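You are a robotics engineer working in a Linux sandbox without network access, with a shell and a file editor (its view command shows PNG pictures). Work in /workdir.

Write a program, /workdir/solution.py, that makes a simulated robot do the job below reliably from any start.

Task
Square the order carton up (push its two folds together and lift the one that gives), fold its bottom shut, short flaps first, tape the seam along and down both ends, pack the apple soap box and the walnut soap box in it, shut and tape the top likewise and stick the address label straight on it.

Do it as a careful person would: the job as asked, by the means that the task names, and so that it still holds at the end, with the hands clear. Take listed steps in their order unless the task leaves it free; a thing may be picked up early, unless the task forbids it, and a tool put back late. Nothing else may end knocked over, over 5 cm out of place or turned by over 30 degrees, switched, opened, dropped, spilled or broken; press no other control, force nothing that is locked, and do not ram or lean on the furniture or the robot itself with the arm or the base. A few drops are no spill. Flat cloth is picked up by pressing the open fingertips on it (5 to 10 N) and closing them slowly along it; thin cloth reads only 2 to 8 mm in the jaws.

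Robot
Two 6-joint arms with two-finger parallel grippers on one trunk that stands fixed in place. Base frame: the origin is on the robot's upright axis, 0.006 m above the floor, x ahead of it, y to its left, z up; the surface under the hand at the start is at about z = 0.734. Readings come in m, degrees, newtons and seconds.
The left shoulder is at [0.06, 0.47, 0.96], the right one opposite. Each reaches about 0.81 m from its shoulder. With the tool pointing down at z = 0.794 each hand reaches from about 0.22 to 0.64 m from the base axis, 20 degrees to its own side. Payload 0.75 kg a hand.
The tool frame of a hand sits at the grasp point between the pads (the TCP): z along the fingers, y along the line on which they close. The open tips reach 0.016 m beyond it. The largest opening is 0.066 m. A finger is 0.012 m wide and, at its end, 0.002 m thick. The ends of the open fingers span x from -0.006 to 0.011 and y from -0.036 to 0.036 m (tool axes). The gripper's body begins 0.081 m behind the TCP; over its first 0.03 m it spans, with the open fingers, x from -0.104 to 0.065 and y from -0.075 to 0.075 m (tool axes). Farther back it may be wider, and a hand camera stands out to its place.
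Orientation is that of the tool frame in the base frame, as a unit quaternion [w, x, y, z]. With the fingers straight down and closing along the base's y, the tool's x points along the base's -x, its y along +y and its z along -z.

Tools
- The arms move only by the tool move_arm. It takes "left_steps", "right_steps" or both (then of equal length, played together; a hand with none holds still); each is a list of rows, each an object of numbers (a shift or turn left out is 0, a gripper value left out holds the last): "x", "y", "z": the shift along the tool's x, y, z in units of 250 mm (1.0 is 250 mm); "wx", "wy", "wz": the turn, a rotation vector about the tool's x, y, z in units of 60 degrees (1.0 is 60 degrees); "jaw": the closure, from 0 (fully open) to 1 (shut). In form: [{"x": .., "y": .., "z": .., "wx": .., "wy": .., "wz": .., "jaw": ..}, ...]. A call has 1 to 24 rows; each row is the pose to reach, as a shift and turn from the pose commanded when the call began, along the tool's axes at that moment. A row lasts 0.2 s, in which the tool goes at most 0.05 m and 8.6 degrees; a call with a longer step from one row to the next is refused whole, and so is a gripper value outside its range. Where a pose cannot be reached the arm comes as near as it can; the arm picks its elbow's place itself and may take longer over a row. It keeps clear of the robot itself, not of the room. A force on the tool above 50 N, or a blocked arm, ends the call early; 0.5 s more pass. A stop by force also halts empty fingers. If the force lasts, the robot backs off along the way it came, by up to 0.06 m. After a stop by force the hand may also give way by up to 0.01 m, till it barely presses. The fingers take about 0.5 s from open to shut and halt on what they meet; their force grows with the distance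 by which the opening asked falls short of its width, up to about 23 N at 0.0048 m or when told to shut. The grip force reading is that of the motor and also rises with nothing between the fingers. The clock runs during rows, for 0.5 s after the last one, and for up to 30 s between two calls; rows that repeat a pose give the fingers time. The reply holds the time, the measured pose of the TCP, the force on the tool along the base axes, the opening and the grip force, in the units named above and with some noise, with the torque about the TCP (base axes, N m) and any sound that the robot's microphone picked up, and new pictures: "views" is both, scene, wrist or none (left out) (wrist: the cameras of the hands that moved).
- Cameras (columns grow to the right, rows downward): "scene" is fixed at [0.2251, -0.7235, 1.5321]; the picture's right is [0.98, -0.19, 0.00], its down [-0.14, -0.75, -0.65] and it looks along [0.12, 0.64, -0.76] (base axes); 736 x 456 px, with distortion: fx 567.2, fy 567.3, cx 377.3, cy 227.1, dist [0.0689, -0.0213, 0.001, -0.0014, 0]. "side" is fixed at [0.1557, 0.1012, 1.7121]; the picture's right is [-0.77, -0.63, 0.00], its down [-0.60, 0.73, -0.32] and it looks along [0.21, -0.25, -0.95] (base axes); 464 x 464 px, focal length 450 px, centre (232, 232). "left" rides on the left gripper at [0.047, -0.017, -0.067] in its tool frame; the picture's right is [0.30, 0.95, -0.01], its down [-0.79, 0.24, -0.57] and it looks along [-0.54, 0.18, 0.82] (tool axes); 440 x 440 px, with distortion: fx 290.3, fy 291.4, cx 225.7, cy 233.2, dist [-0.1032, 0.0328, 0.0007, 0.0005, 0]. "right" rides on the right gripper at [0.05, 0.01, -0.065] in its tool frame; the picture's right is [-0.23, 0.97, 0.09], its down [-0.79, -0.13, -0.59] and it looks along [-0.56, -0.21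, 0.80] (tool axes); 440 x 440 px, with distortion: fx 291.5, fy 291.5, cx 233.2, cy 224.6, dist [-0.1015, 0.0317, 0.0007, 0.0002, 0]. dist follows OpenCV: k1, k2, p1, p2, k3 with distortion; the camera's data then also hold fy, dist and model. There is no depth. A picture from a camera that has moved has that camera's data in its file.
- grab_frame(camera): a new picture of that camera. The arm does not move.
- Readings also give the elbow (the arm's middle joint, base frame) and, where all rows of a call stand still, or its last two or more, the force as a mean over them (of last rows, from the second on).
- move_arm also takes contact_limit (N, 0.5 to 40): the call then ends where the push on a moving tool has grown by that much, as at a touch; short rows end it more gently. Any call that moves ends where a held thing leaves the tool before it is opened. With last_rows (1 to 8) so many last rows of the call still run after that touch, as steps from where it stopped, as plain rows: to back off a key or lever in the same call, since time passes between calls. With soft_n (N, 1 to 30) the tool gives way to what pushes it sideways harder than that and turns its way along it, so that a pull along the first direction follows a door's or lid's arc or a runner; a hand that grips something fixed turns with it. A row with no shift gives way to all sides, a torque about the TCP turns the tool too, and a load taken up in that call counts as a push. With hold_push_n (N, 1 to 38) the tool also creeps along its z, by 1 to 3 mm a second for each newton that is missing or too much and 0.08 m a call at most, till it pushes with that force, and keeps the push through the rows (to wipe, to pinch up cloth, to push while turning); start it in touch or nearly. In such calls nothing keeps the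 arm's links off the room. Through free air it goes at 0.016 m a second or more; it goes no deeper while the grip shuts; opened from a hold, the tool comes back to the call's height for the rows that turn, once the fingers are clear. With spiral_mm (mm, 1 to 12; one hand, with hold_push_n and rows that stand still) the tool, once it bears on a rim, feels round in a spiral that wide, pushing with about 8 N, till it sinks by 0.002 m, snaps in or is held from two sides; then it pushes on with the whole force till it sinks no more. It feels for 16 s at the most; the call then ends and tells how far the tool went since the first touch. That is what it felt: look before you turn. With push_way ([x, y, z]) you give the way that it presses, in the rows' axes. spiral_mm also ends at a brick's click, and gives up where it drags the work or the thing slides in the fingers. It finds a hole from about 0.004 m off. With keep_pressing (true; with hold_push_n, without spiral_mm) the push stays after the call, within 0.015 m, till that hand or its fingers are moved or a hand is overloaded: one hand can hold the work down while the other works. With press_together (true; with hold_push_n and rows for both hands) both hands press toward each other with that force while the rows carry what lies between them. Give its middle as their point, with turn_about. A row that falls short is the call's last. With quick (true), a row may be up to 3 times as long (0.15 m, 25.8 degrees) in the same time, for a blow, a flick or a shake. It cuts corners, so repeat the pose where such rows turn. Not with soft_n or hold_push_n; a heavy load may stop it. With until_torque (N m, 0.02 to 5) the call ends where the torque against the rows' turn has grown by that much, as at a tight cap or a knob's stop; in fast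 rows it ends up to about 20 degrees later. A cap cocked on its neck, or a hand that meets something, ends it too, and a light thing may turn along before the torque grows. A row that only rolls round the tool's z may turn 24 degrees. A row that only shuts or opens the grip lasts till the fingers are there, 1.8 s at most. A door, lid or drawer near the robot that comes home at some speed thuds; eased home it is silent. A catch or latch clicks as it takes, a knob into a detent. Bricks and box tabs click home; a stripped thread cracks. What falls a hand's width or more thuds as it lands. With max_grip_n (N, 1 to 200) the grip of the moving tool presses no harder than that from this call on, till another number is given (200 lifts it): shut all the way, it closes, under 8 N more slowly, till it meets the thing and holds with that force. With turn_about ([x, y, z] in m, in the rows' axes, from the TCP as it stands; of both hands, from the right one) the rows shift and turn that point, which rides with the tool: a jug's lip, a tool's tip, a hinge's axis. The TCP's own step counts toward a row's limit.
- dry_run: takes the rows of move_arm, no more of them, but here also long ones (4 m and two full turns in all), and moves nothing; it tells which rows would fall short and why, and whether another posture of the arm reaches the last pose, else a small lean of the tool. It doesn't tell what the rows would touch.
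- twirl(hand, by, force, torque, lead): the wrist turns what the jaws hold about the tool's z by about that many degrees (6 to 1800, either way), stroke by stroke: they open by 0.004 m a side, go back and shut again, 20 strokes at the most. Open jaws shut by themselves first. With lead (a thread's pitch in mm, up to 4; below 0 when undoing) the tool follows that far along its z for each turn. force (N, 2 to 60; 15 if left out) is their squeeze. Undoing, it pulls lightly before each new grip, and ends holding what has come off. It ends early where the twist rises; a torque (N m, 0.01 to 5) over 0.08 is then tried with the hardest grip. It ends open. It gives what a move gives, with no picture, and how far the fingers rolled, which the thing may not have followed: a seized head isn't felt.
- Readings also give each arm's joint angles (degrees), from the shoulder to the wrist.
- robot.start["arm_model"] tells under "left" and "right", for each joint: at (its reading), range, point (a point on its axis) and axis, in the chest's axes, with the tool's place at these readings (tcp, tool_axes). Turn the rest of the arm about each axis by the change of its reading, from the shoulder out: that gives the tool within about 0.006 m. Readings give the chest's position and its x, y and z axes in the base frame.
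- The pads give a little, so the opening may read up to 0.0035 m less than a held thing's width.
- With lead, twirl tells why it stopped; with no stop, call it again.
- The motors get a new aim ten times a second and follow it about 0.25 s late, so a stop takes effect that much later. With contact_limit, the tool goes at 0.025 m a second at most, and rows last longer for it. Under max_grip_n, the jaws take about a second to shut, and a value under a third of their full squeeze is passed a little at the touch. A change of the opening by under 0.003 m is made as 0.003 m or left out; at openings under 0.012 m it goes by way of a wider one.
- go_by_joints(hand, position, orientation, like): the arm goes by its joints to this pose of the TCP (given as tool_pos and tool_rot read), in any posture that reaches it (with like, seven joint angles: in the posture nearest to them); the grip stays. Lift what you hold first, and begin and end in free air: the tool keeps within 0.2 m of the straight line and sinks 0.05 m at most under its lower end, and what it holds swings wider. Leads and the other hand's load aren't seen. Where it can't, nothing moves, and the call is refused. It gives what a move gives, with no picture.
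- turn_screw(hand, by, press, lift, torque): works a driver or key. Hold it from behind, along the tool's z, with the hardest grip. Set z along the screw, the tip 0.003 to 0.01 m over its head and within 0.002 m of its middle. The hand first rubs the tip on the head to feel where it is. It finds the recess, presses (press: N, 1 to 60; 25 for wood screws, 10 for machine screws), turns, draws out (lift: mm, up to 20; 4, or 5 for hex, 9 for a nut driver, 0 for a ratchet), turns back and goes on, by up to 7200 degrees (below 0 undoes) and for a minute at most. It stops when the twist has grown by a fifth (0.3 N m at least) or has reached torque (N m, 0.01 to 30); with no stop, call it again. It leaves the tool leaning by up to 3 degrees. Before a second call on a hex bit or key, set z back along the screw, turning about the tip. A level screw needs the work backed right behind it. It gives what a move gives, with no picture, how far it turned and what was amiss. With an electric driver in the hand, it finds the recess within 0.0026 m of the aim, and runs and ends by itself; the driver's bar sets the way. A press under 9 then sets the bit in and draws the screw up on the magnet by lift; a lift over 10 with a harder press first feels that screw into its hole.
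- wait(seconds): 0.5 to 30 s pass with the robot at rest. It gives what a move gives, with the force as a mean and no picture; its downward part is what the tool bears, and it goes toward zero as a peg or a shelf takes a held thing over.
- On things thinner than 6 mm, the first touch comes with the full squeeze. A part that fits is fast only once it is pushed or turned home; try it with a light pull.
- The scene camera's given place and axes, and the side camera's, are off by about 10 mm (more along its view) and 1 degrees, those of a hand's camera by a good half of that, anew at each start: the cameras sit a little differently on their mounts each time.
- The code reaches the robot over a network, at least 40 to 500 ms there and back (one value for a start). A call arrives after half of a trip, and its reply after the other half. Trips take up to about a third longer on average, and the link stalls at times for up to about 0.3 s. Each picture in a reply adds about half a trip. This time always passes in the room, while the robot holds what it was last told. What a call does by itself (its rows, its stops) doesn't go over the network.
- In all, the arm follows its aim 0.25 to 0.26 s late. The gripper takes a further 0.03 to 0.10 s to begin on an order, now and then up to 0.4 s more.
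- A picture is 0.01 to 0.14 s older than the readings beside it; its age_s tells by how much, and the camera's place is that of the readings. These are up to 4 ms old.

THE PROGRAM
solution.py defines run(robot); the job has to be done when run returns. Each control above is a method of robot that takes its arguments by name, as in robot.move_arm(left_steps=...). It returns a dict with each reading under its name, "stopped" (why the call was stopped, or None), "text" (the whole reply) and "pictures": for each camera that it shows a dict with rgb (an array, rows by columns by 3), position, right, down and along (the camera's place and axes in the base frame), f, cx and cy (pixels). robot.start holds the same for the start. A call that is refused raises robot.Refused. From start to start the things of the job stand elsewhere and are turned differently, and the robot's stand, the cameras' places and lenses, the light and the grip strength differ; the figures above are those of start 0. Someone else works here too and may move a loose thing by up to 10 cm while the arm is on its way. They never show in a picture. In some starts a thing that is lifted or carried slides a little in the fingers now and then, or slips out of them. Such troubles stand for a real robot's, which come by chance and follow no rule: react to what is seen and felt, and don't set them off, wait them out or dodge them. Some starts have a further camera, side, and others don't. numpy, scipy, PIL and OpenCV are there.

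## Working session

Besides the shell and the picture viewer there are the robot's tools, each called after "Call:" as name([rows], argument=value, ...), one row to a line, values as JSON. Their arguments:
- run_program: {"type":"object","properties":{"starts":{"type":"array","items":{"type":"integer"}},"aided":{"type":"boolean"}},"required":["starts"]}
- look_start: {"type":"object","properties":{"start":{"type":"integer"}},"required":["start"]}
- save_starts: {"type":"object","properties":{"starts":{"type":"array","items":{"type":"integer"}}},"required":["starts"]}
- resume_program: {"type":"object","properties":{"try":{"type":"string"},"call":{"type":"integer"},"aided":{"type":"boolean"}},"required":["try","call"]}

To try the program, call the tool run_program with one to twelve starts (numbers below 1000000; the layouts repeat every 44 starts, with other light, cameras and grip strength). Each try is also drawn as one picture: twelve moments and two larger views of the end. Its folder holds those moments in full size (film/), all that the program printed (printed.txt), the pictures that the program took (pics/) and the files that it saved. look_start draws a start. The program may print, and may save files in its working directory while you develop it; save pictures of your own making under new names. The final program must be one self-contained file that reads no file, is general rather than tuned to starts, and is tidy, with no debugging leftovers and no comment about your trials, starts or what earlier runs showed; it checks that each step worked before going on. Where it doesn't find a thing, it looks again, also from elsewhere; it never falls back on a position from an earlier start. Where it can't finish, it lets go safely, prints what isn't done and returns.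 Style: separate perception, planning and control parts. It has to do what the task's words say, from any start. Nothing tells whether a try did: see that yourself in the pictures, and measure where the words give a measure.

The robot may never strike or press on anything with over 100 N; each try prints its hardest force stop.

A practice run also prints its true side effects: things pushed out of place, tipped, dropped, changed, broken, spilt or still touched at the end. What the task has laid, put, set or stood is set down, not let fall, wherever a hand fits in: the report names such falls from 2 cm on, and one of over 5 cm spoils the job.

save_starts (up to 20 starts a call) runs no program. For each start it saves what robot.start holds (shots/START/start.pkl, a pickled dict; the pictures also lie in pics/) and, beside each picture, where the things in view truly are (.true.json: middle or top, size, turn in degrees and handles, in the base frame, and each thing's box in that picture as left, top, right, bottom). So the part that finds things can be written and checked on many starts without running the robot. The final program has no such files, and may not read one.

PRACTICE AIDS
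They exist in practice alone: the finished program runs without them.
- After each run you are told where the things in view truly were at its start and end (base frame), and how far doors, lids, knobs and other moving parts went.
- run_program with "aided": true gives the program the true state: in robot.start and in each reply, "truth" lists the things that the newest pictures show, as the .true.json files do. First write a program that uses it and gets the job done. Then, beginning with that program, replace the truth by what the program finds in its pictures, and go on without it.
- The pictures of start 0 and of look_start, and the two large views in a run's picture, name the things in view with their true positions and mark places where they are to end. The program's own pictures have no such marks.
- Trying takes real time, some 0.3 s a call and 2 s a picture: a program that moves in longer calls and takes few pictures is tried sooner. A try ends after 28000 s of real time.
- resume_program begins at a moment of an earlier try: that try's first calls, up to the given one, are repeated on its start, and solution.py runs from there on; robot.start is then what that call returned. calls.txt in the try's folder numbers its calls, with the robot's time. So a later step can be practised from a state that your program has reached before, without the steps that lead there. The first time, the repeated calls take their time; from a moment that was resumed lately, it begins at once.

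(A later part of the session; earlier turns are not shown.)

```bash
cd /workdir && cat src/85_steps.py src/90_run.py
```

```text
class Job(Worker):
    """The steps of the job. Each looks, plans, acts and checks what came of it."""

    gun_home = held = None  # where the tape gun lay at first, and how it sits in the hand
    pinch = None  # how the fingers sit on the label

    def steps(self):
        return [("find the things", self.survey),
                ("make room", self.make_room),
                ("square the carton up", self.square),
                ("stand it bottom up", self.stand_up),
                ("fold the bottom's short flaps", partial(self.fold, SHORT)),
                ("shut and tape the bottom", self.shut),
                ("put the tape gun back", self.put_gun_back),
                ("turn the carton over", self.turn_over),
                ("pack the apple soap box", partial(self.pack, "apple", -1)),
                ("pack the walnut soap box", partial(self.pack, "walnut", 1)),
                ("fold the top's short flaps", partial(self.fold, SHORT)),
                ("shut and tape the top", self.shut),
                ("put the tape gun back", self.put_gun_back),
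                ("leave the tape gun as it lay", self.restore_gun),
                ("take the label", self.take_label),
                ("lay the label on the carton", self.lay_label),
                ("press the label on", self.press_label)]

    def recover(self):
        """After a step has gone wrong: bring the hands clear, see anew how everything stands, and tidy up."""
        self.let_go()
        if self.planner.table_edge is not None:
            self.things["carton"] = with_flaps_found(self.track("carton"), SHORT + LONG, self.views)
            for name in set(self.things) - {"carton", "leaflet"}:
                if name in Soap.tints and self.things["carton"].below and self.packed(name):
                    del self.things[name]
                else:
                    self.track(name)
            self.tidy()

    def shift(self, name, plan):
        """Push, drag or carry a thing as planned."""
        self.park(*set(HANDS) - set(plan.hands))
        motion, hand = self.reach(f"move the {name}", name, plan.make, **only(plan.choice)), plan.hands[0]
        if name == "gun":
            self.gun_home = self.gun_home or self.things["gun"]
        self.arms.play(motion, 0)
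        self.arms.true_up(plan.hands)
        if plan.make is moving:
            self.take_hold(hand, name)
        self.arms.play(motion, 1)
        ST(*plan.hands)  #D
        if plan.make is moving:
            self.arms.release(hand, motion.keys[-1].gap[0])
        else:
            self.arms.catch_up(plan.hands)
            ST(*plan.hands)  #D
        self.arms.play(motion, 2)
        self.track_after(name, motion)

    def tidy(self, *motions):
        """Put the loose things where they are to hand, and out of the way of the work and of these motions."""
        zones = [self.planner.swept(motion) for motion in motions]
        for _ in range(8):
            name, plan = next(((name, plan) for name, plan in tidying_plans(self.planner, zones) if plan), (None, None))
            if not plan:
                break
            self.shift(name, plan)
        D("astray", [name for name in LOOSE if name in self.things and not well_placed(self.planner, name, self.things[name], zones, 0.01)].__repr__())  #D
        self.park(*HANDS)

    def make_room(self):
        for _ in range(6):
            motions = squaring_plan(self.planner.without(*LOOSE), self.things["carton"])
            D("plan", [m.cost for m in motions], motions[-1].keys[0].work.T[0, :2, 3], azimuth(motions[-1].keys[0].work.T[0, :3, 0]))  #D
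            self.tidy(*motions)
            if motions[0].make is squaring:
                return
            self.shift("carton", motions[0])

    def square(self):
        raised = 0.0
        for _ in range(6):
            carton = self.things["carton"]
            if carton.corner > 66:
                return
            flat = carton.corner < 10
            motion = self.reach("square the carton up", "carton", raised=[raised if flat else -0.005], **SQUARING)
            self.arms.play(motion, 0)
            self.arms.true_up(HANDS, 0.0008)
            self.arms.play(motion, 1)
            wider = self.arms.spread()
            D("-- wider", wider); ST(); self.look(); TR()  #D
            raised += 0.002 * np.sign(wider)
            if flat and not -0.009 < wider < 0.013:  # the pad has slid over the carton, or has lifted all of it
                self.arms.play(motion, 1, back=True)
                self.arms.play(self.arms.here(HANDS).to(force=0, rows=3).by(np.outer([-0.02, 0.02], carton.T[:3, 0]), step=0.007).by(0.05 * UP))
                self.track("carton", *HANDS, corner=10)
                continue
            self.arms.play(motion, 2)
            self.arms.wait(6)
            D("-- over"); ST(); self.look(); TR()  #D
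            self.arms.play(motion, 3)
            self.track_after("carton", motion, corner=80)
            TR(); CK("sq%d" % _)  #D
        raise Trouble("the carton doesn't stay open")

    def move_carton(self, station, after, way):
        goal = station.find(self.planner, self.things["carton"], after, way)
        motion = self.reach("move the carton", "carton", goal=[goal], **way)
        for phase in range(4):
            self.arms.play(motion, phase)
            D("  spread", self.arms.spread())  #D
            if self.arms.spread() < -0.02:
                raise Trouble("the carton is not between the hands")
        self.arms.play(motion, 4)
        self.things["carton"] = goal
        self.track("carton", *HANDS)

    def bring(self, station):
        for _ in range(4):
            carton = self.things["carton"]
            if station.cost(self.planner, carton) < np.inf:
                return
            self.move_carton(station, carton, PUSHING)
        raise Trouble("the carton doesn't get to where it is needed")

    def stand_up(self):
        carton = self.things["carton"]
        if isinstance(carton, LyingCarton):
            plan = None if can_stand_up(self.planner, carton) else shoving_plan(self.planner, carton)
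            if plan:
                self.shift("carton", plan)
            self.move_carton(FOLDING_STATION, Carton(0, 0, 0, carton.table), STANDING_UP)

    def turn_over(self):
        if not self.things["carton"].below:
            self.bring(FLIPPING_STATION)
            self.move_carton(PACKING_STATION, flipped(self.things["carton"]), dict(LIFTING, turn=(180, -180)))

    def hard_enough(self, motion):
        """A folding motion that has begun, with as much force as the creases turn out to need."""
        hard, choice = 1.0, motion.choice
        while self.arms.spread() > 0.004 + 0.003 * len(choice["flaps"]):
            hard += 0.3
            if hard > 2:
                self.arms.play(motion, 0, 1, back=True)
                raise Trouble("a flap doesn't give")
            motion = folding(self.things["carton"], hard=hard, **choice)
            self.arms.play(motion.end_of(1))
            D("  harder", hard, self.arms.spread())  #D
        return motion

    def fold(self, flaps):
        """Fold the short flaps in together, or the long ones in turn."""
        station, rest, enough = (FOLDING_STATION, 90, 81) if flaps == SHORT else (SHUTTING_STATION, 54, 42)
        for _ in range(6):
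            standing = tuple(flap for flap in flaps if self.things["carton"].flaps[flap] < enough)[:1 + (flaps == SHORT)]
            if not standing:
                return
            self.bring(station)
            motion = self.reach("fold the flaps", "carton", **FOLDING[standing])
            self.arms.play(motion, 0)
            self.arms.true_up(HANDS)
            self.arms.play(motion, 1)
            ST(); self.look(); TR(); D("  spread", self.arms.spread())  #D
            motion = self.hard_enough(motion)
            self.arms.play(motion, 2)
            self.arms.wait(4)
            ST(); self.look(); TR()  #D
            self.arms.play(motion, 3)
            self.things["carton"] = self.things["carton"].folded(standing, rest)
            self.things["carton"] = with_flaps_found(self.track("carton", *HANDS), flaps, self.views)
            D("flaps", self.things["carton"].flaps); TR()  #D
        raise Trouble("the flaps don't stay folded")

    def measure_gun(self):
        """The left hand looks how the tape gun sits in the right one."""
        held, ahead = self.held.changed(tool=self.arms.pose("right")), seam_of(self.things["carton"])[1]
        for _ in range(3):
            views = [self.look_at("left", apply(held.T, Gun.roll), (0.25, 0.34), 0.15, unit(-ahead - 0.75 * held.T[:3, 2] - 0.7 * UP))] + self.look()
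            found = max((refine(other, views, (9, 6, 4, 2, 1.3, 1), y=0.005, aside=0.003) for other in turned(held.moved((0, 0), 14), 21, 7)),
                        key=lambda other: evidence(other, views))
            D("held", found.x, found.y, found.yaw, found.aside, [np.round(agreement(found, [v]), 2) for v in views], resemblance(found, views)); DRAW("held", views, found)  #D
            if "red tape gun" in PX.fresh: D("  true middle", (apply(inverse(found.T), PX.truth["red tape gun"]["centre"]) * 1e3 - 29 * UP).round())  #D
            if convincing(found, views, tinted=0):
                self.held = found.changed(tool=np.eye(4))
                self.arms.load["right"] = self.held.solids()
                return
        raise Trouble("the tape gun doesn't sit right in the hand")

    def stroke(self, *without):
        strokes = alternatives(carton=[self.things["carton"]], held=[self.held], pull=[1.2], **TAPING)
        return self.planner.choose("tape the seam", strokes, ["carton", *without], margin=0)

    def put_gun_back(self):
        self.let_go()
        self.track("gun")

    def restore_gun(self):
        for _ in range(3):
            gun = self.things["gun"]
            if np.linalg.norm(gun.place - self.gun_home.place) < 0.032 and abs(wrap(gun.yaw - self.gun_home.yaw)) < 20:
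                return self.park("right")
            plan = moving_plan(self.planner, "gun", close_to(self.gun_home))
            if plan:
                self.shift("gun", plan)
        raise Trouble("the tape gun doesn't get back to its place")

    def stick(self, stroke):
        """Begin the taping stroke, and again with more force, till the tape is heard to unwind."""
        for firm in (5.5, 6.3, 7.0):
            stroke.choice["firm"], self.arms.heard = firm, ""
            motion = taping(**stroke.choice)
            self.arms.start(motion)
            self.arms.play(motion, 0)
            if "rip" in self.arms.heard:
                return
        raise Trouble("the tape doesn't stick")

    def roll(self, stroke, *phases):
        """Play phases of the taping stroke, pulling harder where the roller falls behind."""
        for phase in phases:
            self.arms.heard = ""
            for attempt in range(5):
                motion = taping(**stroke.choice)
                keys = [key for key in motion.keys if key.phase == phase]
                self.arms.play(motion.end_of(phase) if attempt else motion, phase)
                before, wanted, now = (apply(T @ inverse(self.held.grip), Gun.roller) for T in (keys[-2].T[0], keys[-1].T[0], self.arms.pose("right")))
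                behind = (wanted - now) @ unit(wanted - before)
                top, a = seam_of(self.things["carton"]); D("  roller", phase, (np.array([a, UP, np.cross(UP, a)]) @ (now - top) * 1e3).round(), "behind", behind, "pull", stroke.choice["pull"])  #D
                if behind < 0.005:
                    break
                stroke.choice["pull"] += min(100 * behind, 2)
            else:
                raise Trouble("the tape gun's roller doesn't get on")
            if "snap" in self.arms.heard and phase in (2, 3) or "rip" not in self.arms.heard:
                raise Trouble("the tape doesn't run off in one piece")

    def tape(self):
        """With the gun at the far end, the left hand shuts the flaps; it makes way when the tape holds them."""
        self.approach(self.stroke())
        self.arms.true_up(["right"])
        self.measure_gun()
        astride = self.reach("hold the flaps down", "carton", **HOLDING_ASTRIDE)
        self.arms.play(astride, 0)
        self.things["carton"] = self.things["carton"].folded()
        carton = self.track("carton", "left")
        stroke = self.stroke("left")
        beside = self.planner.keeping_clear(self.planner.swept(stroke, work=False))
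        aside = beside.choose("hold the carton", alternatives(carton=[carton], **HOLDING_ASIDE), ["carton", "right"], margin=0)
        self.stick(stroke)
        self.roll(stroke, 1, 2)
        self.look("left"); TR()  #D
        self.arms.play(astride, 1)
        self.approach(aside)
        self.arms.true_up(["left"])
        self.arms.play(aside, 0)
        self.roll(stroke, 3, 4)
        self.things["carton"] = carton.folded().changed(taped=True)
        self.arms.play(stroke, 5)
        self.arms.play(stroke, 6)
        self.arms.play(aside, 1)

    def shut(self):
        if self.things["carton"].taped:
            return
        self.fold(LONG)
        self.bring(TAPING_STATION)
        self.park("left")
        CK("long%d" % STEP[0])  #D
        self.take("gun", **TAKING_GUN)
        _, gun, grip = self.carried["right"]
        self.gun_home, self.held = self.gun_home or gun, HeldGun(np.degrees(np.arcsin(grip[0, 2])))
        self.tape()

    def packed(self, name):
        """Look into the carton from above: does this soap box lie in it?"""
        carton = self.things["carton"]
        view = self.look_at("left", carton.place, (0.3, 0.36), 0.04)
        floor = apply(carton.T, list(product(spread(0.1, 0.01), spread(0.07, 0.01), [0.038])))
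        D("  packed", name, view.likeness(floor, Soap.tints[name])[0].sum())  #D
        return view.likeness(floor, Soap.tints[name])[0].sum() > 4

    def pack(self, name, slot):
        if name not in self.things:
            return
        self.bring(PACKING_STATION)
        self.park("right")
        self.take(name, **TAKING_SOAP)
        self.look("left")  #D
        motion = self.reach("reach into the carton", "carton", hand=["left"], slot=[slot], **PACKING)
        self.arms.play(motion, 0)
        ST("left"); self.look("left"); TR()  #D
        soap = self.carried.pop("left")[1]
        self.arms.release("left")
        self.arms.play(motion, 1)
        if not self.packed(name):
            self.things[name] = soap
            raise Trouble(f"the {name} soap box is not in the carton")

    def take_label(self):
        self.track("carton")
        self.bring(LABEL_STATION)
        self.park("right")
        motion = self.reach("take the label", "feeder", **TAKING_LABEL)
        self.arms.play(motion, 0)
        self.arms.true_up(["left"])
        self.arms.grip("left")
        self.arms.play(motion, 1)
        self.pinch = label_grip(motion.choice["swing"], motion.choice["roll"])
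        self.arms.carry("left", Label.local_solids.at(inverse(self.pinch) @ about(0 * X, X, -SAG) @ pose(Label.length / 2 * Y)), 0)

    def measure_label(self, bend):
        """The right hand looks how the label sits in the left one, which holds it at this slope."""
        tool = self.arms.pose("left")
        T = self.arms.load["left"].at(tool).T[0]
        views = [self.look_at("right", T[:3, 3], (0.2, 0.3), 0.15, unit(-T[:3, 2] - UP))] + self.look()
        label = Label(*T[:2, 3], azimuth(T[:3, 0]), T[2, 3]).changed(slope=bend + SAG)
        variants = [variant.changed(droop=droop) for variant in turned(label, 24, 4) for droop in spread(8, 8)]
        label = locate(variants, views, (0.02, 0.02), 0.005, table=0.005, slope=6, droop=6)
        CMP("label", label, views)  #D
        if resemblance(label, views) < 0.4:
            raise Trouble("the label is not in the hand")
        self.pinch = inverse(label.changed(droop=0).T @ pose(-Label.length / 2 * Y, rotation(X, label.slope - bend))) @ tool

    def lay_label(self):
        """The right hand holds the label's far end down while the left fingers come off its glue."""
        choice = self.reach("lay the label on the carton", "carton", grip=[self.pinch], **LAYING_LABEL).choice
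        self.measure_label(choice["bend"])
        carton = self.track("carton", "right")
        motion = laying_label(carton, **dict(choice, grip=self.pinch))
        self.arms.start(motion)
        self.arms.play(motion, 0)
        spots = [(0.045 * choice["way"], 0.04), (0.025 * choice["way"], 0.04)]
        press = self.planner.choose("hold the label down", alternatives(carton=[carton], hand=["right"], spots=[spots], **PRESSING), ["carton"])
        self.approach(press)
        self.arms.play(press, 0)
        self.arms.carry("left", Boxes(), 0)
        self.arms.play(motion, 1)
        self.arms.play(press, 1)

    def press_label(self):
        self.park("left")
        spots = [(way * along, gap) for way, gap in ((1, 0.018), (-1, 0.052)) for along in spread(0.048, 0.016)]
        self.arms.play(self.reach("press the label on", "carton", hand=["right"], spots=[spots], **PRESSING))
        top, ahead = seam_of(self.things["carton"])
        self.look_at("right", top, (0.24, 0.3), 0.1)
        carton = self.track("carton", "right")
        label = follow(Label(*top[:2], carton.yaw + 90, top[2]), self.views, wide=0)
        CMP("label", label, self.views)  #D
        self.park("right")
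        if not convincing(label, self.views) or abs(wrap(label.yaw - carton.yaw, 90)) > 6:
            raise Trouble("the label doesn't lie straight on the carton")


def run(robot):
    job = Job(robot)

    def succeeds(*actions):
        try:
            for action in actions:
                action()
        except (Trouble, robot.Refused) as trouble:
            D(traceback.format_exc())  #D
            print("Trouble:", trouble)
            return False
        return True

    for k, (_, step) in enumerate(job.steps()):
        if not succeeds(step) and not any(succeeds(job.recover, step) for _ in range(3)):
            succeeds(job.let_go) or succeeds(job.withdraw)
            print("Not done:", "; ".join(words for words, _ in job.steps()[k:]))
            return
    print("The carton is packed, taped and labelled.")
```

```bash
cd /workdir && cat src/80_job.py src/70_control.py
```

```text
# ======================================================================================
# The job
# ======================================================================================

TABLE_GUESS = 0.737
SEARCHES = {  # where on the table to search: the thing at the middle of that area, its half size, turns and step
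    "carton": (LyingCarton(0.39, -0.13, -90, TABLE_GUESS), (0.22, 0.3), (42, 3.5), 0.012),
    "leaflet": (Leaflet(0.75, -0.15, -90, TABLE_GUESS), (0.2, 0.4), (40, 4), 0.012),
    "feeder": (Feeder(0.5, 0.15, -90, TABLE_GUESS), (0.27, 0.4), (64, 8), 0.009),
    "gun": (Gun(0.46, -0.55, 10, TABLE_GUESS), (0.22, 0.22), (77, 7), 0.009),
    **{name: (Soap(0.45, 0.1, 0, TABLE_GUESS).changed(tint=tint), (0.3, 0.45), (84, 12), 0.007) for name, tint in Soap.tints.items()}}


class Worker:
    """Looking and reaching, as all steps of the job use them."""

    def __init__(self, robot):
        self.robot, self.things, self.views = robot, {}, []
        self.carried = {}  # for a hand: the name of a thing, how it lay, and the hand's pose on it
        self.calibration = Calibration(robot.start["pictures"])
        self.fixed = [name for name in self.calibration.cameras if name not in HANDS]
        self.arms = Arms(robot, self.calibration.arms)
        self.planner = Planner(self.arms, self.things)
        self.mounts = {hand: inverse(self.arms.read_pose(hand)) @ self.view(hand, robot.start).given for hand in HANDS}

    def view(self, camera, reply=None, margin=0.008):
        picture = (reply or self.robot.grab_frame(camera=camera))["pictures"][camera]
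        joints, gaps = ({hand: read(hand) for hand in HANDS} for read in (self.arms.joints, self.arms.opening))
        return self.calibration.prepare(View(camera, picture, joints, gaps), margin)

    def look(self, *hands, margin=0.008):
        return [self.view(camera, margin=margin) for camera in (*self.fixed, *hands)]

    def go(self, hand, q, gap=None):
        gap = self.arms.gap[hand] if gap is None else gap
        if abs(q - self.arms.goal[hand]).max() > 0.002 or gap != self.arms.gap[hand]:
            path = self.planner.route(hand, q, max(gap, self.arms.gap[hand]))
            self.arms.travel(hand, path, gap, 0.6 if len(self.arms.load[hand].half) else 1.0)

    def approach(self, motion):
        """Bring the hands to where a motion begins, the one whose place is free first."""
        moves = list(zip(motion.hands, (q[0] for q in motion.q), motion.keys[0].gap))
        moves.sort(key=lambda move: -self.arms.models[move[0]].boxes(*move[1:]).clearance(self.arms.boxes(OTHER[move[0]])))
        for move in moves:
            self.go(*move)

    def park(self, *hands):
        for hand in hands:
            q = np.radians([-25 if hand == "right" else 0, -62, 150, 0, 55, 0])
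            if abs(q - self.arms.goal[hand]).max() > 0.01:
                self.go(hand, q)
                self.arms.restate(hand)

    def look_at(self, hand, target, distances=(0.25, 0.4), slant=0.4, way=-UP):
        poses = self.planner.viewpoints(hand, self.mounts[hand], target, distances, slant, 250, way)
        self.approach(self.planner.choose("look there", poses, margin=0.03))
        return self.view(hand)

    def search(self, name, views):
        thing, half, turns, step = SEARCHES[name]
        table = self.things["carton"].table if self.things else TABLE_GUESS
        return locate(turned(thing.changed(table=table), *turns), views, half, step, 5)

    def track(self, name, *hands, **expected):
        """Find a thing where it is expected, else round about, else from other places. Gives it as it is now."""
        thing = self.things[name] = self.things[name].changed(**expected)
        views = self.look(*hands)
        for wide in (0, 1, 1, 2, 2):
            found = follow(thing, views, wide)
            CMP(name, found, views)  #D
            if convincing(found, views):
                self.things[name], self.views = found, views
                return found
            if wide:
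                free = [hand for hand in HANDS if self.arms.free(hand)]
                if not free:
                    break
                hand = min(free, key=lambda hand: np.linalg.norm(Arm(hand).shoulder - thing.place))
                self.park(*set(free) - {hand})
                views = [self.look_at(hand, thing.solids().corners().mean((0, 1)), (0.3, 0.45))] + self.look()
        raise Trouble(f"the {name} is not to be seen")

    def track_after(self, name, motion, **expected):
        """Find a thing where a motion should have left it."""
        T = motion.keys[-1].work.T[0] @ inverse(motion.keys[0].work.T[0]) @ self.things[name].T
        return self.track(name, *motion.hands, x=T[0, 3], y=T[1, 3], yaw=azimuth(T[:3, 0]), **expected)

    def notice_changes(self):
        """Has a loose thing gone from its place to another one that the last views show?"""
        moved = False
        for name in {*LOOSE, "feeder"} & set(self.things):
            thing = self.things[name]
            if not convincing(thing, self.views):
                found = follow(thing, self.views, 1)
                if convincing(found, self.views) and apart(found, thing) > 0.012 and agreement(found, self.views)[0] > 0.6:
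                    D("moved!", name); CMP(name, found, self.views)  #D
                    self.things[name], moved = found, True
        return moved

    def reach(self, purpose, name, make, **choices):
        """Choose a motion on a thing and go to its start. Look again from there, and start anew if anything has moved."""
        for _ in range(4):
            before = self.things[name]
            motion = self.planner.choose(purpose, self.planner.options(name, before, make, **choices), [name])
            D(purpose, {k: v for k, v in motion.choice.items() if np.isscalar(v) or k == 'styles'}, motion.cost)  #D
            self.approach(motion)
            if apart(before, self.track(name, *filter(self.arms.free, motion.hands))) < 0.01 and not self.notice_changes():
                motion = next(alternatives(make, self.things[name], **only(motion.choice)))
                self.arms.start(motion)
                return motion
        raise Trouble(f"the {name} doesn't stay where it is")

    def holds(self, hand, thing):
        return abs(self.arms.opening(hand) + 0.001 - thing.breadth) < 0.006

    def take_hold(self, hand, name):
        self.arms.grip(hand, self.things[name].squeeze)
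        if not self.holds(hand, self.things[name]):
            raise Trouble(f"the {name} is not between the fingers")

    def take(self, name, **skill):
        motion = self.reach(f"take the {name}", name, **skill)
        hand, thing = motion.hands[0], self.things[name]
        self.arms.play(motion, 0)
        self.arms.true_up([hand])
        self.take_hold(hand, name)
        self.carried[hand] = name, self.things.pop(name), motion.grip
        self.arms.carry(hand, thing.solids().at(inverse(thing.T @ motion.grip)), thing.weight)
        self.arms.play(motion, 1)

    def put_back(self, hand):
        """Lay what the hand carries where it lay, or else find where it has fallen."""
        name, thing, grip = self.carried[hand]
        if self.holds(hand, thing):
            motion = self.planner.choose(f"put the {name} back", alternatives(laying, thing=close_to(thing), hand=[hand], grip=[grip]), margin=0)
            self.approach(motion)
            self.arms.true_up([hand])
            self.arms.play(motion, 0)
            self.things[name] = motion.choice["thing"]
        else:
            motion, below = None, self.arms.pose(hand) @ inverse(grip)
            self.things[name] = thing.changed(x=below[0, 3], y=below[1, 3], yaw=azimuth(below[:3, 0]))
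        del self.carried[hand]
        self.arms.release(hand, thing.gap)
        if motion:
            self.arms.play(motion, 1)

    def withdraw(self):
        """Stop pushing, let go of what is not being carried, and draw the hands back from whatever they touch."""
        self.arms.play(self.arms.here(HANDS).to(force=0, rows=4))
        for hand in HANDS:
            if self.arms.free(hand) and self.arms.opening(hand) > self.arms.gap[hand] + 0.003:
                self.arms.release(hand, min(self.arms.opening(hand) + 0.02, OPEN))
            if self.arms.boxes(hand).clearance(self.planner.obstacles([hand])) < 0.015:
                self.arms.play(self.planner.retreat(hand))

    def let_go(self):
        """From whatever the hands were doing, put down what they carry and bring them clear."""
        self.withdraw()
        self.park(*set(HANDS) - set(self.carried))
        for hand in list(self.carried):
            self.put_back(hand)
            self.park(hand)

    def calibration_views(self, hand, carton, count=7):
        """Pictures of the flat carton from postures that differ as much as they can."""
        postures = np.zeros((0, 6))
        for farthest, slant in ((0.45, 0.6), (0.55, 0.8), (0.62, 0.9), (0.7, 0.9)):
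            if len(postures) < 30:
                poses = self.planner.viewpoints(hand, self.mounts[hand], carton.middle[:3, 3], (farthest - 0.17, farthest), slant, 400)
                q = np.reshape([motion.q[0][0] for motion in self.planner.feasible(poses, margin=0.05)], (-1, 6))
                postures = np.vstack([postures, q[(headroom(q) > 10) & (abs(q[:, 3]) < 1.7) & (abs(q[:, 4]) > 0.25)]])
        chosen = [postures[0]]
        for _ in range(count):
            chosen.append(postures[np.linalg.norm((postures[:, None] - chosen) * [2, 2, 2, 1, 1.5, 0.6], axis=2).min(1).argmax()])
        views = []
        for q in sorted(chosen[1:], key=lambda q: q[5]):
            self.go(hand, q)
            views.append(self.view(hand, margin=0.025))
        self.park(hand)
        return views

    def calibrate(self):
        """Find the errors of the arms' and cameras' readings, and the table's height, from the flat carton."""
        self.things.clear()
        first = self.search("carton", [self.view(self.fixed[0], self.robot.start, 0.025)])
        self.things.update(carton=first, unexplored=Unexplored(0, 0, 0, TABLE_GUESS))
        for hand in HANDS:
            self.arms.restate(hand)
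        self.park(*HANDS)
        for enough in (0.72, 0.62, 0.5):
            views = self.look(margin=0.025)
            finds = [refine(first, views[:1])] + [self.search("carton", [view]) for view in views]
            carton = max(finds, key=lambda find: max(evidence(find, [view]) for view in views) * resemblance(find, views))
            for hand in HANDS:
                views += self.calibration_views(hand, carton)
            carton = self.calibration.begin(carton, views, self.mounts)
            CMP("carton", carton, views)  #D
            if all(agreement(carton, [view for view in views if view.name == hand])[0] > enough for hand in HANDS):
                self.things["carton"] = carton
                return views
            self.calibration.adopt(0 * self.calibration.x)
            first = carton
        raise Trouble("the flat carton is not to be found")

    def survey(self):
        """Find all the things and the table's edge, and refine the calibration on them."""
        earlier = self.calibrate()
        views, missing, table = self.look(), list(SEARCHES)[1:], self.things["carton"].table
        for scatter in (0, 0.1, 0.1):
            for hand, spots in (("left", ((0.42, 0.28), (0.42, 0.05))), ("right", ((0.46, -0.53),))):
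                spots = self.planner.random.uniform(-scatter, scatter, 2) + spots
                views += [self.look_at(hand, np.array([x, y, table]), (0.4, 0.48), 0.25) for x, y in spots]
                self.park(hand)
            for name in list(missing):
                thing = self.search(name, views)
                CMP(name, thing, views)  #D
                if convincing(thing, views):
                    self.things[name] = thing
                    missing.remove(name)
            if not missing:
                break
        if set(missing) - {"leaflet"}:
            raise Trouble("not to be found: " + ", ".join(missing))
        del self.things["unexplored"]
        things = self.calibration.improve(list(self.things.values()), earlier + views, (3, 2, 1.5, 1))
        self.things.update(zip(list(self.things), things))
        self.planner.table_edge = table_edge(things, earlier + views)
        D("edge", self.planner.table_edge[:2, [0, 3]].ravel())  #D


# ======================================================================================
# Control
# ======================================================================================

ROW_NAMES, ROW_UNITS = ("x", "y", "z", "wx", "wy", "wz"), np.repeat([0.25, np.pi / 3], 3)


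class Arms:
    """Moves the arms along planned paths, making up for the friction and softness of their joints."""

    def __init__(self, robot, models):
        self.robot, self.reading, self.models = robot, robot.start, models
        self.aim = {hand: self.read_pose(hand) for hand in HANDS}  # the pose last commanded
        self.goal = {hand: self.joints(hand) for hand in HANDS}  # the posture that it should bring about
        self.gap = dict.fromkeys(HANDS, OPEN)
        self.force = dict.fromkeys(HANDS, np.zeros(3))
        self.load = dict.fromkeys(HANDS, Boxes())  # what is carried, in the tool's frame, from its heavy middle to its working end
        self.weight = dict.fromkeys(HANDS, 0.0)
        self.sense = dict.fromkeys(HANDS, np.zeros(6))  # which way each joint last moved
        self.trim = dict.fromkeys(HANDS, np.zeros((2, 6)))  # the lag beyond the model's, for either sense
        self.heard = ""

    def read_pose(self, hand):
        return pose(self.reading[hand + "_tool_pos"], Rotation.from_quat(np.roll(self.reading[hand + "_tool_rot"], -1)).as_matrix())

    def joints(self, hand):
        return np.radians(np.delete(self.reading[hand + "_joint angles"], 2))

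    def opening(self, hand):
        return self.reading[hand + "_finger_gap"]

    def flipped(self, hand):
        """Is the wrist bent backward?"""
        return (self.goal[hand] + self.models[hand].offsets)[4] < 0

    def give(self, hand, q, force):
        """How far the joints give when the hand bears its load and pushes with this force."""
        if not len(self.load[hand].half):
            return self.models[hand].give(q, force)
        middle, end = self.load[hand].T[[0, -1], :3, 3]
        return self.models[hand].give(q, self.weight[hand] * UP, middle) + self.models[hand].give(q, force, end)

    def posture(self, hand):
        """The joint readings, less what the joints give unseen under load."""
        return self.joints(hand) - FLEX * self.give(hand, self.joints(hand), self.force[hand])

    def pose(self, hand):
        """Where the tool truly is."""
        return self.models[hand].forward(self.posture(hand))

    def target(self, hand):
        """Where the tool is meant to be."""
        return self.models[hand].forward(self.goal[hand])

    def spread(self):
        """How much farther apart the hands are than they are meant to be."""
        return np.subtract(*(np.linalg.norm((T("left") - T("right"))[:3, 3]) for T in (self.pose, self.target)))

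    def boxes(self, hand):
        return self.models[hand].boxes(self.joints(hand), self.opening(hand), load=self.load[hand])

    def free(self, hand):
        return not len(self.load[hand].half) and not self.force[hand].any()

    def astray(self, hand):
        """Is the arm far from the posture that is meant?"""
        return effort(self.pose(hand), self.target(hand), 0.09, 25) > 1 or self.joints(hand)[4] * self.goal[hand][4] < -0.02

    def restate(self, hand):
        """Command the aim outright, if the robot will have it, so that the rows that follow count from a known pose."""
        T, like = self.aim[hand], np.insert(np.degrees(self.goal[hand]), 2, 0)
        try:
            self.reading = self.robot.go_by_joints(hand=hand, position=T[:3, 3].tolist(), like=like.tolist(),
                                                   orientation=np.roll(Rotation.from_matrix(T[:3, :3]).as_quat(), 1).tolist())
        except self.robot.Refused:
            return False
        return True

    def command(self, hand, q, force, sense):
        """The pose to command so that the arm takes the posture q while the fingertips push with the force."""
        model = self.models[hand]
        trim = (self.trim[hand] * (1 + np.outer([-1, 1], sense))).sum(0) / 2
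        q = np.clip(q + (1 + FLEX) * self.give(hand, q, force) - model.lag(q, sense) - trim, *(LIMITS + [0.01, -0.01]).T)
        return Arm(hand).forward(np.maximum(q, [-9, -9, 0.36, -9, -9, -9]))

    def follow(self, tracks, **options):
        """Play a track of (posture, opening, force) for each of the given hands."""
        hands, rows = list(tracks), []
        last = [(self.aim[hand], self.goal[hand], self.sense[hand]) for hand in hands]
        for states in zip(*tracks.values()):
            senses = [np.clip(sense + (q - goal) / 0.003, -1, 1) for (q, _, _), (_, goal, sense) in zip(states, last)]
            aims = np.array([self.command(hand, q, force, sense) for hand, (q, _, force), sense in zip(hands, states, senses)])
            rows.append((aims, states, senses))
            last = [(aim, q, sense) for aim, (q, _, _), sense in zip(aims, states, senses)]
        while rows:
            before = [np.array([self.aim[hand] for hand in hands])] + [row[0] for row in rows]
            rows = [(aims, *row[1:]) for start, row in zip(before, rows) for aims in steps(start, row[0], 0.049, 8.5)]
            rows = rows[self.send(hands, rows[:24], **options):]

    def send(self, hands, rows, **call):
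        """One call of move_arm; gives how many of the rows were played."""
        for k, hand in enumerate(hands):
            moves = twist(inverse(self.aim[hand]) @ np.array([aims[k] for aims, _, _ in rows])) / ROW_UNITS
            call[hand + "_steps"] = [dict(zip(ROW_NAMES, move), jaw=float(np.clip(1 - states[k][1] / OPEN, 0, 1)))
                                     for move, (_, states, _) in zip(moves.tolist(), rows)]
        self.reading = self.robot.move_arm(**call)
        self.heard += str(self.reading.get("heard"))
        stopped, cut_short = self.reading["stopped"], re.search(r"(?:stopped in|the arm can:) row (\d+)", self.reading["text"])
        played = min(max(int(cut_short.group(1)), 1), len(rows)) if cut_short else len(rows)
        for hand, aim, state, sense in zip(hands, *rows[played - 1]):
            self.aim[hand], self.sense[hand] = self.read_pose(hand) if stopped else aim, sense
            self.goal[hand], self.gap[hand], self.force[hand] = state
        if stopped:
            trouble = stopped if "left the tool" not in stopped or any(len(self.load[hand].half) for hand in hands) else None
        elif cut_short:  # where the wrist is straight, rows can get stuck, but the joints can go on
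            D("! short", [self.goal[hand][4] for hand in hands])  #D
            passed = any(abs(self.goal[hand][4]) < 0.3 for hand in hands) and all(self.restate(hand) for hand in hands)
            trouble = None if passed else "a pose is out of reach"
        else:
            trouble = "an arm is not where it should be" if any(self.astray(hand) for hand in hands) else None
        if trouble:
            for hand in hands:
                self.aim[hand], self.goal[hand], self.force[hand] = self.read_pose(hand), self.joints(hand), np.zeros(3)
            raise Trouble(trouble)
        return played - bool(stopped)

    def travel(self, hand, path, gap, speed=1.0):
        """Go along a path in joint space, starting and ending softly."""
        T = Arm(hand).forward(path)
        work = np.maximum(effort(T[:-1], T[1:], 0.044, 7.7), np.degrees(abs(np.diff(path, axis=0))).max(1) / 12) / speed
        count = int(work.sum()) + 3
        pace = np.minimum(np.minimum(np.arange(count) + 1, count - np.arange(count)), 3)
        marks = np.cumsum(pace) / pace.sum() * work.sum()
        rows = np.transpose([np.interp(marks, np.r_[0, np.cumsum(work)], joint) for joint in path.T])
        self.trim[hand] = self.trim[hand] * (count < 5)
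        self.follow({hand: [(q, gap if 2 * k >= count - 3 else self.gap[hand], np.zeros(3)) for k, q in enumerate(rows)]})

    def play(self, motion, *phases, back=False):
        """Play a motion, or some phases of it, from where the hands are."""
        tracks = {hand: [] for hand in motion.hands}
        T, force, gap = (np.array([now(hand) for hand in motion.hands]) for now in (self.target, self.force.get, self.gap.get))
        for key in motion.keys[::-1 if back else 1]:
            if key.phase in phases or not phases:
                way = steps(T, key.T, key.step, key.turn, key.rows)
                for part, poses in zip(np.arange(1, len(way) + 1) / len(way), way):
                    for hand, at, push, opening in zip(motion.hands, poses, force + part * (key.force - force), gap + part * (key.gap - gap)):
                        q = self.models[hand].backward(at, self.flipped(hand))
                        if headroom(q) < -3:
                            raise Trouble(f"the {hand} arm doesn't reach")
                        tracks[hand].append((q, opening, push))
                T, force, gap = key.T, key.force, key.gap
        self.follow(tracks)

    def here(self, hands, **how):
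        """A motion that begins where the hands are."""
        hands = (hands,) if isinstance(hands, str) else hands
        return Motion(hands, *([now(hand) for hand in hands] for now in (self.target, self.gap.get)), force=[self.force[hand] for hand in hands], **how)

    def true_up(self, hands, tolerance=0.0012):
        """In free air: correct the command till the joints read as they should."""
        for _ in range(3):
            astray = [hand for hand in hands if effort(self.pose(hand), self.target(hand), tolerance, 1) > 1]
            for hand in astray:
                off, sense = np.clip(self.posture(hand) - self.goal[hand], -0.07, 0.07), self.sense[hand]
                self.trim[hand] = self.trim[hand] + off * np.clip(1 + 0.6 * np.outer([-1, 1], sense), 0, 1)
                self.sense[hand] = np.where(abs(off) > 0.002, -np.sign(off), sense)
            if astray:
                self.follow({hand: [(self.goal[hand], self.gap[hand], self.force[hand])] for hand in astray})

    def catch_up(self, hands):
        """Aim as much farther on as the table's drag has held the hands back."""
        wanted = np.array([self.target(hand) for hand in hands])
        for _ in range(2):
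            self.play(self.here(hands).by((wanted - [self.pose(hand) for hand in hands])[:, :3, 3] * [1, 1, 0], step=0.008))

    def start(self, motion):
        """From close by, come exactly to where a motion begins."""
        self.play(Motion(motion.hands, motion.keys[0].T, motion.keys[0].gap))
        self.true_up(motion.hands)

    def grip(self, hand, force=200):
        self.follow({hand: [(self.goal[hand], 0.0, self.force[hand])] * 6}, max_grip_n=force)

    def carry(self, hand, load, weight):
        self.load[hand], self.weight[hand] = load, weight

    def release(self, hand, gap=OPEN):
        self.load[hand] = Boxes()
        self.follow({hand: [(self.goal[hand], gap, self.force[hand])] * 3}, max_grip_n=200)

    def wait(self, seconds):
        self.reading = self.robot.wait(seconds=seconds)
```

```bash
cd /workdir && grep -nE "^==|TROUBLE|Trouble|packed|s !|left the tool" runs/086_start74/dbg.txt | cut -c1-220 | head -60
```

```text
125:356 607s !  rip
126:357 611s !  rip, rip
130:360 619s !  snap, rip, rip, rip
132:360 623s TROUBLE Trouble("the tape doesn't run off in one piece") ['shut', 'tape', 'roll']
134:363 623s !  rip
135:368 634s !  snap
151:421 714s !  rip
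152:422 718s !  rip, rip
154:423 723s !  rip, rip, rip
157:430 737s !  rip, rip, rip, rip
159:432 746s !  rip, rip
161:433 750s !  snap
186:507 890s ! stopped in row 5 (left hand): the held thing left the tool; the commanded pose is now the measured one 
187:507 893s TROUBLE Trouble('stopped in row 5 (left hand): the held thing left the tool; the commanded pose is now the measured one') ['pack', 'reach', 'approach', 'go', 'travel', 'follow', 'send']
191:519 907s   packed walnut 0.0
195:527 915s   packed apple 108.9
209:565 971s   packed walnut 15.69
266:702 1192s !  rip, rip
267:703 1196s !  rip
269:704 1202s !  rip, rip, rip
272:715 1222s !  rip, rip, rip, rip
273:716 1228s !  rip
275:717 1231s !  rip, rip, snap, rip
277:718 1235s !  snap
```

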